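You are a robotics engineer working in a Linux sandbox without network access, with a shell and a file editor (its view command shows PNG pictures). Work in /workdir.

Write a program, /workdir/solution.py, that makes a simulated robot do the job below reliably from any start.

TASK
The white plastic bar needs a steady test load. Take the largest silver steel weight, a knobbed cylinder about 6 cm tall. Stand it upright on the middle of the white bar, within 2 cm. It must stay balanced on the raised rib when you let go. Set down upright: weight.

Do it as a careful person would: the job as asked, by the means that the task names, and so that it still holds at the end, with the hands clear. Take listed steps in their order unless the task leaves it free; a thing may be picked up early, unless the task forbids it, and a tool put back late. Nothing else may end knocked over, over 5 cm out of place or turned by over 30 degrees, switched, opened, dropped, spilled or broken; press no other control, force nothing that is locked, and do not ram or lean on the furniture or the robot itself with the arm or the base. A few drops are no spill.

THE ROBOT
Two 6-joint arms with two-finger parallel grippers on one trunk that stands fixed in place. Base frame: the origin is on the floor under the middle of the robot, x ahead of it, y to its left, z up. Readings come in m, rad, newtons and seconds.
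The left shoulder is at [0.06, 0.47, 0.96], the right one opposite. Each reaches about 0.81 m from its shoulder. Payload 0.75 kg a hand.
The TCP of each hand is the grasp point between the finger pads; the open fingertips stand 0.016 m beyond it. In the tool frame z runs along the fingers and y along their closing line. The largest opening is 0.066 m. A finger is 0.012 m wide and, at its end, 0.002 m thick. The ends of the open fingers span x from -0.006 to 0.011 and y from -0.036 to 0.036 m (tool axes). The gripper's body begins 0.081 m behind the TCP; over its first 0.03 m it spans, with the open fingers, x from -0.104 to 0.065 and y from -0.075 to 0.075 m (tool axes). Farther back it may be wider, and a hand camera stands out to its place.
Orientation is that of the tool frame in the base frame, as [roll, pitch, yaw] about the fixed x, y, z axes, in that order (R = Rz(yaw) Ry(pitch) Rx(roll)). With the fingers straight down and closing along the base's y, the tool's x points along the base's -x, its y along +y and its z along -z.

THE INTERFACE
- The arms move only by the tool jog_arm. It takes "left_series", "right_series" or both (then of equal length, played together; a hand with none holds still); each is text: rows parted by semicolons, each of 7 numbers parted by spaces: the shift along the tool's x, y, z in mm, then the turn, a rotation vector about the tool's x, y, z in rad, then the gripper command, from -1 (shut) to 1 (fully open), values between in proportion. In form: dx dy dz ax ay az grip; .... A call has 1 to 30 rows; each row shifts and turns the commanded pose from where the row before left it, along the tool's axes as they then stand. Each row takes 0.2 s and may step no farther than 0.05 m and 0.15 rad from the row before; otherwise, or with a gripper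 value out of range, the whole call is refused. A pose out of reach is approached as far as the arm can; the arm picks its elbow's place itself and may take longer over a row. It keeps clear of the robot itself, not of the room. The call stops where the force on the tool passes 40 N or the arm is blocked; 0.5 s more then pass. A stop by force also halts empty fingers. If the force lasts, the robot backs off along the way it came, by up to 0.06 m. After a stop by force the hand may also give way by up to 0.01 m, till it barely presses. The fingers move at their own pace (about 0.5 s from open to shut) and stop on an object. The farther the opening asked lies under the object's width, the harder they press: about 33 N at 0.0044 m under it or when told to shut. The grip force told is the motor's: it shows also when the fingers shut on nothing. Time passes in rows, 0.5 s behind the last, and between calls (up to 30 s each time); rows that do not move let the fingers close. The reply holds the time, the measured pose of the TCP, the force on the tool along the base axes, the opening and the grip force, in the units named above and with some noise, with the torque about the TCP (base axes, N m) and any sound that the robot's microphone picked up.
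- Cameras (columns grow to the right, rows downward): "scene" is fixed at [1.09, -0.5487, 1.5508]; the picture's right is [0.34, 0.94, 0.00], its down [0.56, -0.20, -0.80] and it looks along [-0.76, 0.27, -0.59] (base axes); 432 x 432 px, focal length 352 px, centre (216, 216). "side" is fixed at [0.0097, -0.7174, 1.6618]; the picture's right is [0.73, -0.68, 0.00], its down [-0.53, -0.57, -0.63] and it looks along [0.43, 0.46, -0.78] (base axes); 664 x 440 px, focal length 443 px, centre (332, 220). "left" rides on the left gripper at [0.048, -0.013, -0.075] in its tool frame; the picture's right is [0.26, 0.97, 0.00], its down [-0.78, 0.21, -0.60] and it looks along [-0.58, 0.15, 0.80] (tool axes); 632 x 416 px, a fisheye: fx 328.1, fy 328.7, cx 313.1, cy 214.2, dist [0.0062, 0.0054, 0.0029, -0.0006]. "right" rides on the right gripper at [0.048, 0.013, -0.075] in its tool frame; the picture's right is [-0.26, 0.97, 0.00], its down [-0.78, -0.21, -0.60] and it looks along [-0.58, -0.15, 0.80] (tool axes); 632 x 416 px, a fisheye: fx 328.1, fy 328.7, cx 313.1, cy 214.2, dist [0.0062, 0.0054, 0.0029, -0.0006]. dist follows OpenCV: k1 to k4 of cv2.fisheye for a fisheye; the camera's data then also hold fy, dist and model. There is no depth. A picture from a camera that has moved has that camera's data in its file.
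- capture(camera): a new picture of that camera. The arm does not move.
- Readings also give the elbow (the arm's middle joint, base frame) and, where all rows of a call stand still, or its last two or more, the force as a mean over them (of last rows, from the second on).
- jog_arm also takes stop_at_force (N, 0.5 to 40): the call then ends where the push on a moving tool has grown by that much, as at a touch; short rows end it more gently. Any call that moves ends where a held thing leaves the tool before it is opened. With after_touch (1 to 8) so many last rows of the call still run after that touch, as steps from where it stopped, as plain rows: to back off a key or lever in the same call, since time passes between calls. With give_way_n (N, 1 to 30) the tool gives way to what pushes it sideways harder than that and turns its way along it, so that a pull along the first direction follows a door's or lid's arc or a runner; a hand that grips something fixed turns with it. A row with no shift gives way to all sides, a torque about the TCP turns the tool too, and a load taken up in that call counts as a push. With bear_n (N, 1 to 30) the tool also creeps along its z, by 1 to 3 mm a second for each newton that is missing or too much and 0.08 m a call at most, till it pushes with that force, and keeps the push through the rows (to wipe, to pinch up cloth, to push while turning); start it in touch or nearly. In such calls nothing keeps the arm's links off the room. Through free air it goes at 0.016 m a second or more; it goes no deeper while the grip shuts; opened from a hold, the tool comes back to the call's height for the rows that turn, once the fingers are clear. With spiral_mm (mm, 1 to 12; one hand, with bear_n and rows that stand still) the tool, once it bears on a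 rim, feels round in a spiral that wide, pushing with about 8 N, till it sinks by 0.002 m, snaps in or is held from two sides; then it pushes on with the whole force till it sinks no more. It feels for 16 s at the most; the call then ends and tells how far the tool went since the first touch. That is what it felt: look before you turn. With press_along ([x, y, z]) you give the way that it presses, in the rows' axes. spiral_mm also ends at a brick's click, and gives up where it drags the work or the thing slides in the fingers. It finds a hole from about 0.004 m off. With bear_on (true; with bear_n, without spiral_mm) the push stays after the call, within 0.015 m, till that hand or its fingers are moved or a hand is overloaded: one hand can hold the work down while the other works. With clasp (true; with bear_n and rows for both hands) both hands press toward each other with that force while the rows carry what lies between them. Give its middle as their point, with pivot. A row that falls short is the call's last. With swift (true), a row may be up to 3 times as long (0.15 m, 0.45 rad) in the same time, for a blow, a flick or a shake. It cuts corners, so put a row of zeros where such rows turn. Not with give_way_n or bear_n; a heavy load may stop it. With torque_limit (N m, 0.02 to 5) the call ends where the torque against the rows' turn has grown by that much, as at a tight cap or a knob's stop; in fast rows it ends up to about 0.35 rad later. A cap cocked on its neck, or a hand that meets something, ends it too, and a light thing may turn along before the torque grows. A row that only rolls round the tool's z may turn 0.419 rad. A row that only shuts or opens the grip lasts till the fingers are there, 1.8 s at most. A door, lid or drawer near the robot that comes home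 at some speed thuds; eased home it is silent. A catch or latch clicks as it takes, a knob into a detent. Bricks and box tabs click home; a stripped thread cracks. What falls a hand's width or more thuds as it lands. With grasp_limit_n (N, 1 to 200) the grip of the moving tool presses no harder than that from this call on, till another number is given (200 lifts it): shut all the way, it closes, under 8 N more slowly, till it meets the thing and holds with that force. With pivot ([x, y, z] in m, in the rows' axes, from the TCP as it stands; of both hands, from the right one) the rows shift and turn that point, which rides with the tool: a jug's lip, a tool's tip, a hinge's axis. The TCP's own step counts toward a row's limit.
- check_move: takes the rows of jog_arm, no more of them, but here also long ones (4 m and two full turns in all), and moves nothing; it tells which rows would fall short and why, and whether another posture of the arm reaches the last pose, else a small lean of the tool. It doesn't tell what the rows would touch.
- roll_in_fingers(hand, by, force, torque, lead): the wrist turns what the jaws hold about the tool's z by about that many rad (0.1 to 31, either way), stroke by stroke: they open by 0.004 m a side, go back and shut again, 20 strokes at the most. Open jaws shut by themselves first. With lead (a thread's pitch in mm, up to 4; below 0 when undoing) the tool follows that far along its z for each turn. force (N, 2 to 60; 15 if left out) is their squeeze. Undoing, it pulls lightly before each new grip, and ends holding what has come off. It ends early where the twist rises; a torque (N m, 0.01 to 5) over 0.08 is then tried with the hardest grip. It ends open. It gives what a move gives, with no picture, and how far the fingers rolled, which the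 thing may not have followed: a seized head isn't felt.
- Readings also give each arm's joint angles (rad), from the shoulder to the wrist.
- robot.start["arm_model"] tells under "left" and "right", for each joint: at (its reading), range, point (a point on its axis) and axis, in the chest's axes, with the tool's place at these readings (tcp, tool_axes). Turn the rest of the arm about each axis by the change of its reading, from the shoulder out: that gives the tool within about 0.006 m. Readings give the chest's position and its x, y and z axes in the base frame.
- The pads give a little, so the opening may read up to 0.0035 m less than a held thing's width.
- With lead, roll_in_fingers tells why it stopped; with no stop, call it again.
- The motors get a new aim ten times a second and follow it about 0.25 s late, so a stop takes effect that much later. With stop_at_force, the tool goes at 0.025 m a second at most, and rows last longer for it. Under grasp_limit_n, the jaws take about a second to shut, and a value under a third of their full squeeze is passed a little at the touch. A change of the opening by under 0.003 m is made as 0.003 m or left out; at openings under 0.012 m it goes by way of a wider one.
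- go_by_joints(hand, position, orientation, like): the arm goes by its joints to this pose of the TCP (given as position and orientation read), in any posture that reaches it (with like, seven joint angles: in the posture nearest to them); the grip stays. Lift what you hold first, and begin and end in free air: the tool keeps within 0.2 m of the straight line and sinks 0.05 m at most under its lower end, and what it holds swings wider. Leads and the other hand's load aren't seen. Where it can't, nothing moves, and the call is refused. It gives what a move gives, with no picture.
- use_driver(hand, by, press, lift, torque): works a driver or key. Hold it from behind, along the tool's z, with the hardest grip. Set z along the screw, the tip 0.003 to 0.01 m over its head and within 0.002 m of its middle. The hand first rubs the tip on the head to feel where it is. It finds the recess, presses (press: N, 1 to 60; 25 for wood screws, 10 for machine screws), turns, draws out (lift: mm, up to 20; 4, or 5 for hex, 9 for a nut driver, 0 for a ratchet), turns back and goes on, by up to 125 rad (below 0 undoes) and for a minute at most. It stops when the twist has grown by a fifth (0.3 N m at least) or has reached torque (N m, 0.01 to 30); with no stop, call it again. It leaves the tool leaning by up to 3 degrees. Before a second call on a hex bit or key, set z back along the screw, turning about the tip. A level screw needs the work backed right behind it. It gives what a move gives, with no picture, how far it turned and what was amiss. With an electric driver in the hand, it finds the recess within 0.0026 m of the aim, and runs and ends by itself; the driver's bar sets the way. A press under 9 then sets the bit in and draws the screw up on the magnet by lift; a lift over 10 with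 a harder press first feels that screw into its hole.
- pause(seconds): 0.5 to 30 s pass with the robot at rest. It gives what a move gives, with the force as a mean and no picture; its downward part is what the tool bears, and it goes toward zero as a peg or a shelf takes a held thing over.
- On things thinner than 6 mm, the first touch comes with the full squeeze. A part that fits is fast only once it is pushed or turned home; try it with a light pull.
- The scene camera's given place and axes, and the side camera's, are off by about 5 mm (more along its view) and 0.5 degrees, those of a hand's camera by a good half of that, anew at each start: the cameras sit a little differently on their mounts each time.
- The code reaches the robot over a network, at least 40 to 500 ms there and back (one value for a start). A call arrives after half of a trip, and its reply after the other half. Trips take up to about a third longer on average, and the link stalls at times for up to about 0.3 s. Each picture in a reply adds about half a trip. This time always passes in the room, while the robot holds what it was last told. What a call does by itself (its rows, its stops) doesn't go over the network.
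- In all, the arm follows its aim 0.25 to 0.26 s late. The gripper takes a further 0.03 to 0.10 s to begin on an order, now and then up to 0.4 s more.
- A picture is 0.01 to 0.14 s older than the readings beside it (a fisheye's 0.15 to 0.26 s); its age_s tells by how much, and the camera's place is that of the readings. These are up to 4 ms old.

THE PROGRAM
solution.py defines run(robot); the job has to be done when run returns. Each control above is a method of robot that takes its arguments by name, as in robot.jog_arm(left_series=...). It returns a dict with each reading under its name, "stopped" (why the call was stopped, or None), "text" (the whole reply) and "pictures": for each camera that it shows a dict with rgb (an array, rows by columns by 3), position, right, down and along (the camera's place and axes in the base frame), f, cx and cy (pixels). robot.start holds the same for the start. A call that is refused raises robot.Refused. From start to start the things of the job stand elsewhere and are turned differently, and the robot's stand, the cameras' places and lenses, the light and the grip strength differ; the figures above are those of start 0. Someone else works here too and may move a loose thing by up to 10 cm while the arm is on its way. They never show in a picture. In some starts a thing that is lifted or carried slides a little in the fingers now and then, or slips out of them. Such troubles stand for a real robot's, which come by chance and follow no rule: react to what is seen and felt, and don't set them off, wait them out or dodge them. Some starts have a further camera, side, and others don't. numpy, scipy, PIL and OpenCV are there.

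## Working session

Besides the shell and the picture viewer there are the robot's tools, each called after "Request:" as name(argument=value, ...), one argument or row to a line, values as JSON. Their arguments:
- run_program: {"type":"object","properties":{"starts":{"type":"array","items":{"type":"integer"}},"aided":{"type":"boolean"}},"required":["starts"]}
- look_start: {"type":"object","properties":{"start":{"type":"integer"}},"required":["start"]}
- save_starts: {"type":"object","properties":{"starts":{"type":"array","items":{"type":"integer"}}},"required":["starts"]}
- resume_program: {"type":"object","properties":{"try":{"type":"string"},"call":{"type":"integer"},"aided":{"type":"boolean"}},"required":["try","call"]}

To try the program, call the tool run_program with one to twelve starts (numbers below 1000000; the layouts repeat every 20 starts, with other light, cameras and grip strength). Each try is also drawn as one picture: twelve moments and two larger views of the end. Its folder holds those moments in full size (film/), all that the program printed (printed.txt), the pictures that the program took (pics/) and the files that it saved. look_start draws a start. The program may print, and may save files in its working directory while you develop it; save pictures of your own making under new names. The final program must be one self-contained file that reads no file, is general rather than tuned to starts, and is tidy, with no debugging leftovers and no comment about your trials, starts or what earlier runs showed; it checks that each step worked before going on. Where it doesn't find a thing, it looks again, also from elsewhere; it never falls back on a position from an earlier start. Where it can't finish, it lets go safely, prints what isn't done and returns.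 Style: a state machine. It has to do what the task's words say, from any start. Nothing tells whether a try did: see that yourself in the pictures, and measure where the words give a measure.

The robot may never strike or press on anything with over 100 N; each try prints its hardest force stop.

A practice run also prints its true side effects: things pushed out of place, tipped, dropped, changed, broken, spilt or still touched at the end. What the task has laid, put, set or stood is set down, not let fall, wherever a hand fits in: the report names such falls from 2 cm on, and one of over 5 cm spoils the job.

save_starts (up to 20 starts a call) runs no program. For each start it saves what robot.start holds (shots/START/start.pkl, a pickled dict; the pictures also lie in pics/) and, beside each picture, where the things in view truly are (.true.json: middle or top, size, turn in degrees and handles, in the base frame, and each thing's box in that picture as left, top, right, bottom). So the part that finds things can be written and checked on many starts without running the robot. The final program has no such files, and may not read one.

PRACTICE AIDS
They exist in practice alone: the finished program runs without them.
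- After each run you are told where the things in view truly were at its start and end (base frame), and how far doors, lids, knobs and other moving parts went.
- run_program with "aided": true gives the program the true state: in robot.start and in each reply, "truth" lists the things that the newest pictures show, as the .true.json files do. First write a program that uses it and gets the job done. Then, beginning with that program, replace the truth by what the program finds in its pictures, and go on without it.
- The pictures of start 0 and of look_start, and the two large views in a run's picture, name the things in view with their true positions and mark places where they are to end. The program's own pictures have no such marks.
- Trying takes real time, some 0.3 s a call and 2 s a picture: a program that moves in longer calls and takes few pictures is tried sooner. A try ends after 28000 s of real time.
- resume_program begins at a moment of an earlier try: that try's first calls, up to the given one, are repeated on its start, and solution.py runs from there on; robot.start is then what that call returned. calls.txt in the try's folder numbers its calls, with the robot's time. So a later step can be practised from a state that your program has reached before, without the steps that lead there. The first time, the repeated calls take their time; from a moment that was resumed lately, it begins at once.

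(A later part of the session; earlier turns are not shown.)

```bash
cd /workdir && wc -l vis.py job.py tail.py && cat job.py
```

```text
  471 vis.py
  515 job.py
   69 tail.py
 1055 total


def follow(view, model, guess, reach, others=()):
    """The pose of a thing that is upright and within reach of the guess, or None if it is not there."""
    lean = 0.02 + 2 * reach
    match = track(view, model, guess, reach, lean, others)
    strayed = match.pose.p - guess.p
    near = np.linalg.norm(strayed) < 0.006 + 1.5 * reach and abs(strayed[2]) < 0.006 + 0.7 * reach
    near = near and angle_between(match.pose.axis, guess.axis) < 0.05 + 1.5 * lean
    return match.pose if near and match.seen > 0.12 and match.score > min(0.34 + 4 * reach, 0.46) else None


def agreed(sightings, refuted):
    """The pose that the matches of several pictures bear out best together, or None."""
    matches = [m for found in sightings for m in found if all(apart(m.pose.p, place) > 0.04 for place in refuted)]
    best, support = None, 0.12
    for match in matches:
        near = [m for m in matches if apart(m.pose.p, match.pose.p) < 0.03]
        votes = np.array([max(m.score - 0.36, 1e-3) for m in near])
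        if votes.sum() > support:
            best = Pose(np.average([m.pose.p for m in near], 0, votes), best_of(near).pose.R)
            support = votes.sum()
    return None if best is None else Pose(best.p, swing(best.axis, UP) @ best.R)


def is_bare(views, spot):
    """Whether some picture shows nothing but bench for 5 cm around the spot."""
    disc = spot + np.vstack([ring(radius, 0.0, 16)[0] for radius in np.linspace(0.01, 0.05, 5)])
    for view, bench in views:
        pixels = view.project(disc)
        greys = view.sample(view.grey, pixels)
        if view.sees(pixels).all() and np.ptp(greys) < 0.35 * bench and abs(greys.mean() - bench) < 0.25 * bench:
            return True
    return False


# ---------------------------------------------------------------- the arms

class Hindered(Exception):
    """A move ended early."""


class Arm:
    """One arm. Its joints are soft, so each move adds what is still missing to the commanded pose."""

    OPEN = 0.066

    def __init__(self, robot, side):
        self.robot, self.side = robot, side
        model = robot.start["arm_model"][side]
        chest = Pose(robot.start["chest position"], np.transpose(robot.start["chest axes"]))
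        chain = chest.out(np.array([model["point"][1], model["point"][3], model["point"][5], model["tcp"]]))
        self.shoulder = chain[0]
        self.upper_arm, self.forearm, self.hand = np.linalg.norm(np.diff(chain, axis=0), axis=1)
        self.trim = np.eye(3)       # turns the orientation that is read into the one that the camera shows
        self.lead = np.eye(3)       # turns the wanted orientation into the one to command
        self.note(robot.start)
        self.aim, self.grip = self.reading, self.opening

    def note(self, reply):
        orientation = Rotation.from_euler("xyz", reply[self.side + "_orientation"]).as_matrix()
        self.reading = Pose(reply[self.side + "_position"], orientation)
        self.opening = reply[self.side + "_grip_width"]

    @property
    def pose(self):
        return Pose(self.reading.p, self.trim @ self.reading.R)

    @property
    def holds(self):
        return self.grip == 0 and self.opening > 0.012

    def bearing(self, point):
        return np.arctan2(*(point - self.shoulder)[1::-1])

    def tool_at(self, point, pitch, swerve=0.0):
        """The fingers point away from the shoulder, pitch off straight down and swerve to the left."""
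        heading = turn((self.bearing(point) + swerve) * UP)
        return Pose(point, heading @ turn([0.0, np.pi - pitch, 0.0]))

    def posture(self, tool):
        """How far the wrist is from the shoulder at this pose, and how much it is bent."""
        line = tool.p - self.hand * tool.axis - self.shoulder
        stretch = np.linalg.norm(line)
        cosine = (stretch ** 2 + self.forearm ** 2 - self.upper_arm ** 2) / (2 * stretch * self.forearm)
        forearm = turn(unit(np.cross(UP, line)) * np.arccos(min(cosine, 1.0))) @ line
        return stretch, angle_between(forearm, tool.axis)

    def path(self, start, end, step, twist):
        """Poses from start to end that sweep round the shoulder."""
        sweep = wrapped(self.bearing(end.p) - self.bearing(start.p)) * UP
        unswept = end.turned(turn(-sweep), self.shoulder)
        rest = rotvec_of(start.R.T @ unswept.R)
        length = np.linalg.norm(unswept.p - start.p) + np.linalg.norm(sweep) * apart(end.p, self.shoulder)
        count = int(max(length / step, (np.linalg.norm(rest) + np.linalg.norm(sweep)) / twist)) + 1
        return [Pose(start.p + t * (unswept.p - start.p), start.R @ turn(t * rest)).turned(turn(t * sweep), self.shoulder)
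                for t in np.arange(1, count + 1) / count]

    def play(self, poses):
        while poses:
            rows = []
            for pose in poses[:30]:
                change, self.aim = self.aim.inverse() @ pose, pose
                row = [*(1000 * change.p), *rotvec_of(change.R), np.clip(2 * self.grip / self.OPEN - 1, -1, 1)]
                rows.append(" ".join(f"{number:.5f}" for number in row))
            poses = poses[30:]
            reply = self.robot.jog_arm(**{self.side + "_series": ";".join(rows)})
            self.note(reply)
            if reply["stopped"] or "out of reach" in reply["text"]:
                self.aim = self.reading
                raise Hindered(reply["stopped"] or "a pose is out of reach")

    def move(self, goal, speed=0.08):
        target = Pose(self.aim.p + goal.p - self.reading.p, goal.R @ self.lead)
        if self.holds:
            speed = min(speed, 0.03 if max(self.posture(goal)[0], self.posture(self.pose)[0]) > 0.49 else 0.06)
        self.play(self.path(self.aim, target, 0.2 * speed, 0.08) + [target])

    def shift(self, by, speed=0.08):
        self.move(Pose(self.reading.p + by, self.aim.R @ self.lead.T), speed)

    def rise_to(self, height):
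        for _ in range(4):
            if self.reading.p[2] < height - 0.004:
                self.shift((height - self.reading.p[2] + 0.004) * UP)

        self.grip = opening
        self.play([self.aim] * 4)

    def correct(self, rotation):
        """From the next move on the hand is turned by this much more."""
        self.lead = self.pose.R.T @ rotation @ self.pose.R @ self.lead

    def look(self):
        view = View(self.robot.capture(camera=self.side)["pictures"][self.side])
        view.camera = view.camera.turned(self.trim, self.reading.p)
        view.mask_fingers(self.pose, self.opening)
        return view

    def level_by(self, upright):
        """Trims the hand's orientation so that this thing stands upright; gives the change of frame."""
        change = swing(upright.axis, UP)
        self.trim = change @ self.trim
        return Pose(np.zeros(3)).turned(change, self.reading.p)


# ---------------------------------------------------------------- planning

GRASP_HEIGHT = 0.035        # of the fingers over the weight's underside
CARRY_GAP = 0.016           # of the weight's underside over the rib
TRAVEL_Z = BENCH_Z + 0.20
EASY_STRETCH = 0.54         # nearer to a straight elbow, the joints' friction reads as a collision
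LIFT_MARGIN = 0.03          # it does so sooner where the arm lifts the load and draws it in
LEAST_BEND = np.radians(10)  # a straight wrist can't follow a path
STATIONS = ((0.10, 0.07, 0.02), (0.04, 0.055, 0.006), (0.022, 0.03, 0.006),
            (0.01, 0.012, 0.005), (0.0, 0.0, 0.003))    # back from and above the grasp, and how exactly


class Stance:
    """An arm and the way its hand is turned while it handles the weight."""

    def __init__(self, arm, pitch, swerve):
        self.arm, self.pitch, self.swerve = arm, pitch, swerve

    def tool(self, base, back=0.0, up=0.0):
        """The pose that grips a weight standing at base, or one back from and above it."""
        grasp = self.arm.tool_at(base + GRASP_HEIGHT * UP, self.pitch, self.swerve)
        return grasp.shifted(up * UP - back * unit(grasp.axis * [1, 1, 0]))

    def strain(self, start, end, bar):
        """The arm's largest stretch in taking the weight from start to end; infinite if that can't be done."""
        carry_z = bar.p[2] + Bar.HEIGHT + CARRY_GAP
        poses = [self.tool(base, back, up) for base in (start, end) for back, up, _ in STATIONS]
        poses += [self.tool(np.r_[(start + t * (end - start))[:2], carry_z]) for t in np.linspace(0, 1, 6)]
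        stretches, bends = np.transpose([self.arm.posture(pose) for pose in poses])
        lifting = self.arm.posture(self.tool(start))[0]
        heel = bar.into(self.tool(start).out(np.array([0.065, 0.0, -0.09])))
        fouls_bar = np.all(np.abs(heel) < [0.09, 0.05, Bar.HEIGHT + 0.015])
        return np.inf if fouls_bar or bends.min() < LEAST_BEND else max(stretches.max(), lifting + LIFT_MARGIN)


def best_stance(arms, start, end, bar):
    """The easiest way to take the weight from start to end, and its strain."""
    stances = [Stance(arm, np.radians(pitch), np.radians(swerve))
               for arm in arms for pitch in range(30, 51, 5) for swerve in (0, -12, 12, -20, 20)]
    return min(((s, s.strain(start, end, bar)) for s in stances),
               key=lambda pair: max(pair[1], 0.49) + 0.03 * (pair[0].pitch + abs(pair[0].swerve)))


# ---------------------------------------------------------------- the job

class State(enum.Enum):
    SURVEY = "find the weight and the bar"
    PLAN = "choose an arm"
    APPROACH = "bring the fingers round the weight"
    GRASP = "grip the weight"
    CARRY = "carry the weight"
    ALIGN = "bring the weight over the bar"
    LOWER = "lower the weight onto the rib"
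    SET_ASIDE = "stand the weight on the bench"
    RELEASE = "let go of the weight"
    CHECK = "see that the weight stays on the rib"
    RECOVER = "get the hand clear"
    DONE = "done"
    GIVE_UP = "give up"


class Job:
    """The state machine: each state is the method of its name, which gives the next state."""

    VISITS = 10

    def __init__(self, robot):
        self.robot = robot
        self.arms = [Arm(robot, "left"), Arm(robot, "right")]
        self.fixed_cameras = [name for name in robot.start["pictures"] if name not in ("left", "right")]
        self.stance = Stance(self.arms[0], 0.0, 0.0)
        self.weight = self.bar = None
        self.held = None            # the weight's pose in the tool frame
        self.origin = None          # where the weight was picked up
        self.stopover = None        # where the weight is left for the other arm
        self.refuted = []           # places where a close look showed no weight
        self.bar_doubt = 0.03
        self.setbacks = 0           # since the weight was picked up

    @property
    def arm(self):
        return self.stance.arm

    @property
    def seat(self):
        return self.bar.out(Bar.HEIGHT * UP)

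    def run(self):
        state, visits = State.SURVEY, collections.Counter()
        while state not in (State.DONE, State.GIVE_UP):
            visits[state] += 1
            self.last = state
            try:
                state = getattr(self, state.name.lower())() if visits[state] <= self.VISITS else State.GIVE_UP
            except (Hindered, self.robot.Refused) as reason:
                print(f"Hindered while trying to {state.value}: {reason}")
                state = State.RECOVER
        if state is State.DONE:
            print("The weight stands on the middle of the rib.")
        else:
            self.give_up()

    # -------- seeing

    def fixed_views(self):
        return [View(self.robot.capture(camera=name)["pictures"][name]) for name in self.fixed_cameras]

    def see_standing_weight(self, doubt):
        """Looks at the weight on the bench with the hand's camera."""
        weight = follow(self.arm.look(), Weight, self.weight, doubt)
        if weight is not None:
            self.weight = self.arm.level_by(weight) @ weight
        return weight is not None

    def see_held_weight(self, view):
        """Finds how the weight sits in the fingers, where it may have slid or swung."""
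        if not self.arm.holds:
            return False
        guess = self.arm.pose @ self.held
        match = track(view, Weight, guess, 0.004, 0.03)
        for reach, lean in ((0.012, 0.1), (0.025, 0.25)):
            if match.score < 0.48:
                match = best_of([match, track(view, Weight, guess, reach, lean)])
        if match.score > 0.38:
            self.weight, self.held = match.pose, self.arm.pose.inverse() @ match.pose
        return match.score > 0.38

    def see_bar(self, view):
        bar = follow(view, Bar, self.bar, self.bar_doubt, [(Weight, self.weight)])
        if bar is not None:
            change = self.arm.level_by(bar)
            self.bar, self.weight, self.bar_doubt = change @ bar, change @ self.weight, 0.005
        return bar is not None

    # -------- moving

    def park(self, arm, bearing=0.0, reach=0.30):
        point = np.r_[arm.shoulder[:2] + reach * np.array([np.cos(bearing), np.sin(bearing)]), TRAVEL_Z + 0.08]
        if np.linalg.norm(arm.reading.p - point) > 0.04:
            arm.rise_to(min(TRAVEL_Z, arm.reading.p[2] + 0.06))
            arm.move(arm.tool_at(point, 0.0), 0.18)

    def carry_to(self, base, speed=0.07):
        """Moves the hand so that the held weight's underside comes to base."""
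        turned = self.stance.tool(base).R
        sweep = turn(wrapped(self.arm.bearing(base) - self.arm.bearing(self.weight.p)) * UP)
        self.arm.move(Pose(base + sweep @ (self.arm.pose.p - self.weight.p), turned), speed)
        self.weight = self.arm.pose @ self.held

    def back_off(self):
        self.arm.shift(0.06 * UP - 0.06 * unit(self.arm.pose.axis * [1, 1, 0]), 0.05)

    # -------- the states

    def survey(self):
        """Looks from where the hands are, then from one lookout after another."""
        for lookout in (None, 0.0, 0.7, 1.2, -0.5):
            if lookout is not None:
                for arm in self.arms:
                    self.park(arm, -np.sign(arm.shoulder[1]) * lookout)
            views = self.fixed_views() + [arm.look() for arm in self.arms]
            bar = agreed([seek_bar(view) for view in views], [])
            weight = agreed([seek_weight(view) for view in views], self.refuted)
            if bar is not None and weight is not None:
                self.weight, self.bar, self.bar_doubt = weight, bar, 0.03
                return State.PLAN
        print("The weight or the bar is not to be found.")
        return State.GIVE_UP

    def plan(self):
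        """One arm does it all if it can; else it takes the weight to where the other arm reaches well."""
        self.stance, strain = best_stance(self.arms, self.weight.p, self.seat, self.bar)
        self.stopover = None
        if strain > EASY_STRETCH:
            views = [(view, bench_grey(view)) for view in self.fixed_views()]
            relays = [(np.inf, np.inf, None, None)]
            for spot in self.bar.p + np.vstack([ring(radius, 0.0, 36)[0] for radius in (0.12, 0.15)]):
                if apart(spot, self.weight.p) < apart(self.bar.p, self.weight.p) and is_bare(views, spot):
                    first, there = best_stance(self.arms, self.weight.p, spot, self.bar)
                    onward = best_stance(self.arms, spot, self.seat, self.bar)[1]
                    detour = apart(spot, self.weight.p) + apart(spot, self.bar.p)
                    relays.append((max(there, onward, 0.5) + 0.1 * detour, max(there, onward), first, spot))
            _, eased, first, spot = min(relays, key=lambda relay: relay[0])
            if eased < strain:
                self.stance, self.stopover, strain = first, spot, eased
        if strain > self.arm.upper_arm + self.arm.forearm - 0.02:
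            print("The weight or the bar is out of reach.")
            return State.GIVE_UP
        for arm in self.arms:
            if arm is not self.arm:
                self.park(arm)
        return State.APPROACH

    def approach(self):
        """Goes in by short steps and looks after each, as the weight may be moved at any time."""
        arm = self.arm
        arm.set_grip(Arm.OPEN)
        first = self.stance.tool(self.weight.p, *STATIONS[0][:2])
        arm.rise_to(first.p[2])
        if apart(arm.pose.p, first.p) > 0.12:
            arm.move(first.shifted((TRAVEL_Z - first.p[2]) * UP), 0.15)
        doubt = 0.03
        for back, up, tolerance in STATIONS:
            for _ in range(4):
                before = arm.pose.p
                arm.move(self.stance.tool(self.weight.p, back, up))
                doubt = max(doubt, 0.004 + 0.12 * np.linalg.norm(arm.pose.p - before))
                if not self.see_standing_weight(doubt):
                    return State.RECOVER
                doubt = 0.0
                goal = self.stance.tool(self.weight.p, back, up)
                if up > 0.05:
                    arm.correct(goal.R @ arm.pose.R.T)
                if np.linalg.norm(goal.p - arm.pose.p) < tolerance:
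                    break
        return State.GRASP if np.linalg.norm(goal.p - arm.pose.p) < 0.007 else State.RECOVER

    def grasp(self):
        self.origin, self.setbacks = self.weight.p, 0
        self.held = self.arm.pose.inverse() @ self.weight
        self.arm.set_grip(0.0)
        on_body = -0.0045 < self.arm.opening - 2 * Weight.RADIUS < 0.002
        if on_body and self.see_held_weight(self.arm.look()) and angle_between(self.weight.axis, UP) < 0.15:
            return State.CARRY
        self.arm.set_grip(Arm.OPEN)
        return State.RECOVER

    def carry(self):
        """Lifts the weight over the rib's height and takes it to the stopover, or to where the bar is in view."""
        goal = self.stopover
        if goal is None:
            goal = self.seat - 0.05 * unit(self.stance.tool(self.seat).axis * [1, 1, 0])
        goal = np.r_[goal[:2], self.origin[2] + Bar.HEIGHT + CARRY_GAP]
        for _ in range(8):
            self.arm.rise_to(self.arm.pose.p[2] + goal[2] - self.weight.p[2])
            if not self.see_held_weight(self.arm.look()):
                return State.RECOVER
            way = goal - self.weight.p
            if np.linalg.norm(way[:2]) < 0.015:
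                return State.ALIGN if self.stopover is None else State.SET_ASIDE
            if way[2] < 0.006:
                self.carry_to(self.weight.p + way / np.ceil(np.linalg.norm(way) / 0.1))
        return State.RECOVER

    def align(self):
        """Finds the bar from close by and brings the weight over its middle."""
        self.bar_doubt = 0.03
        for _ in range(6):
            view = self.arm.look()
            if not (self.see_held_weight(view) and self.see_bar(view)):
                return State.RECOVER
            way = self.seat + CARRY_GAP * UP - self.weight.p
            if way[2] > 0.008:
                self.arm.rise_to(self.arm.pose.p[2] + way[2])
            elif np.linalg.norm(way[:2]) < 0.012:
                return State.LOWER
            else:
                self.carry_to(self.weight.p + way, 0.05)
                self.bar_doubt += 0.12 * np.linalg.norm(way)
        return State.RECOVER

    def lower(self):
        """Steers the weight's middle over the rib's middle line while it sinks."""
        arm = self.arm
        for _ in range(40):
            view = arm.look()
            if not (self.see_held_weight(view) and self.see_bar(view)):
                return State.RECOVER
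            along, across, _ = self.bar.into(self.weight.out(Weight.MIDDLE))
            gap, tilt = self.weight.p[2] - self.seat[2], angle_between(self.weight.axis, UP)
            miss = -self.bar.R @ [along, across, 0.0]
            if gap < 0.0006 + Weight.RADIUS * tilt:
                if abs(across) < 0.002 and abs(along) < 0.01 and tilt < 0.09:
                    arm.shift(-0.004 * UP)
                    return State.RELEASE
                arm.rise_to(arm.pose.p[2] + 0.012)
                continue
            if tilt > 0.045 and 0.008 < gap < 0.02:
                arm.correct(swing(self.weight.axis, UP))
            sink = np.clip(0.4 * gap, 0.002, 0.012)
            if abs(across) > 0.001 + 0.3 * gap or abs(along) > 0.005 + 0.3 * gap:
                sink = 0.0
            self.carry_to(self.weight.p + 0.8 * miss - sink * UP)
        return State.RECOVER

    def set_aside(self):
        """Lowers the weight until the hand no longer follows, which is where the bench bears it."""
        arm, lost = self.arm, 0.0
        self.weight = arm.pose @ self.held
        for _ in range(30):
            gap, before = self.weight.p[2] - self.origin[2], arm.pose.p[2]
            sink = np.clip(0.5 * gap, 0.004, 0.015)
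            self.carry_to(self.weight.p - sink * UP)
            sunk = before - arm.pose.p[2]
            lost = lost + sink - sunk if gap < 0.015 and sunk < 0.4 * sink else 0.0
            if lost > 0.007 or not arm.holds:
                break
        arm.set_grip(Arm.OPEN)
        self.back_off()
        return State.PLAN if self.see_standing_weight(0.015) else State.SURVEY

    def release(self):
        """Loosens the grip a little first, so that a weight that starts to tip can be caught again."""
        arm = self.arm
        self.weight = arm.pose @ self.held
        arm.set_grip(arm.opening + 0.005)
        if not self.stands_on_rib(0.005):
            arm.set_grip(0.0)
            return State.RECOVER
        arm.set_grip(Arm.OPEN)
        self.back_off()
        return State.CHECK

    def stands_on_rib(self, doubt):
        view = self.arm.look()
        weight = follow(view, Weight, self.weight, doubt)
        if weight is None:
            return False
        self.weight, self.bar_doubt = weight, doubt
        if not self.see_bar(view):
            return False
        along, across, height = self.bar.into(self.weight.p)
        return (abs(along) < 0.015 and abs(across) < 0.004 and abs(height - Bar.HEIGHT) < 0.004
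                and angle_between(self.weight.axis, UP) < 0.06)

    def check(self):
        self.robot.pause(seconds=2.0)
        if not self.stands_on_rib(0.015):
            return State.RECOVER
        self.park(self.arm)
        return State.DONE

    def recover(self):
        """An empty hand gets clear and starts anew. A full one tries again, or else puts the weight back."""
        arm = self.arm
        if not arm.holds:
            if arm.grip < Arm.OPEN:
                arm.shift(0.03 * UP)
                arm.set_grip(Arm.OPEN)
            self.back_off()
            return State.SURVEY
        self.setbacks += 1
        self.weight = arm.pose @ self.held
        arm.rise_to(arm.pose.p[2] + self.origin[2] + Bar.HEIGHT + CARRY_GAP - self.weight.p[2])
        view = arm.look()
        bar = agreed([seek_bar(view) for view in self.fixed_views() + [view]], [])
        if bar is None or self.setbacks > 2 or not self.see_held_weight(view):
            self.stopover = self.origin
        elif self.stopover is None:
            self.bar = bar
            if self.stance.strain(self.origin, self.seat, bar) > EASY_STRETCH + 0.015:
                self.stopover = self.origin
        return State.CARRY

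    def give_up(self):
        """Stands a weight that is still held on the bench where it came from, and says what is left undone."""
        try:
            if self.arm.holds:
                self.weight = self.arm.pose @ self.held
                self.carry_to(np.r_[self.origin[:2], self.weight.p[2]])
                self.set_aside()
        except (Hindered, self.robot.Refused) as reason:
            print(f"Hindered while putting the weight down: {reason}")
        print(f"Not done: the weight is not known to stand on the rib. Failed to {self.last.value}.")


def run(robot):
    Job(robot).run()
```

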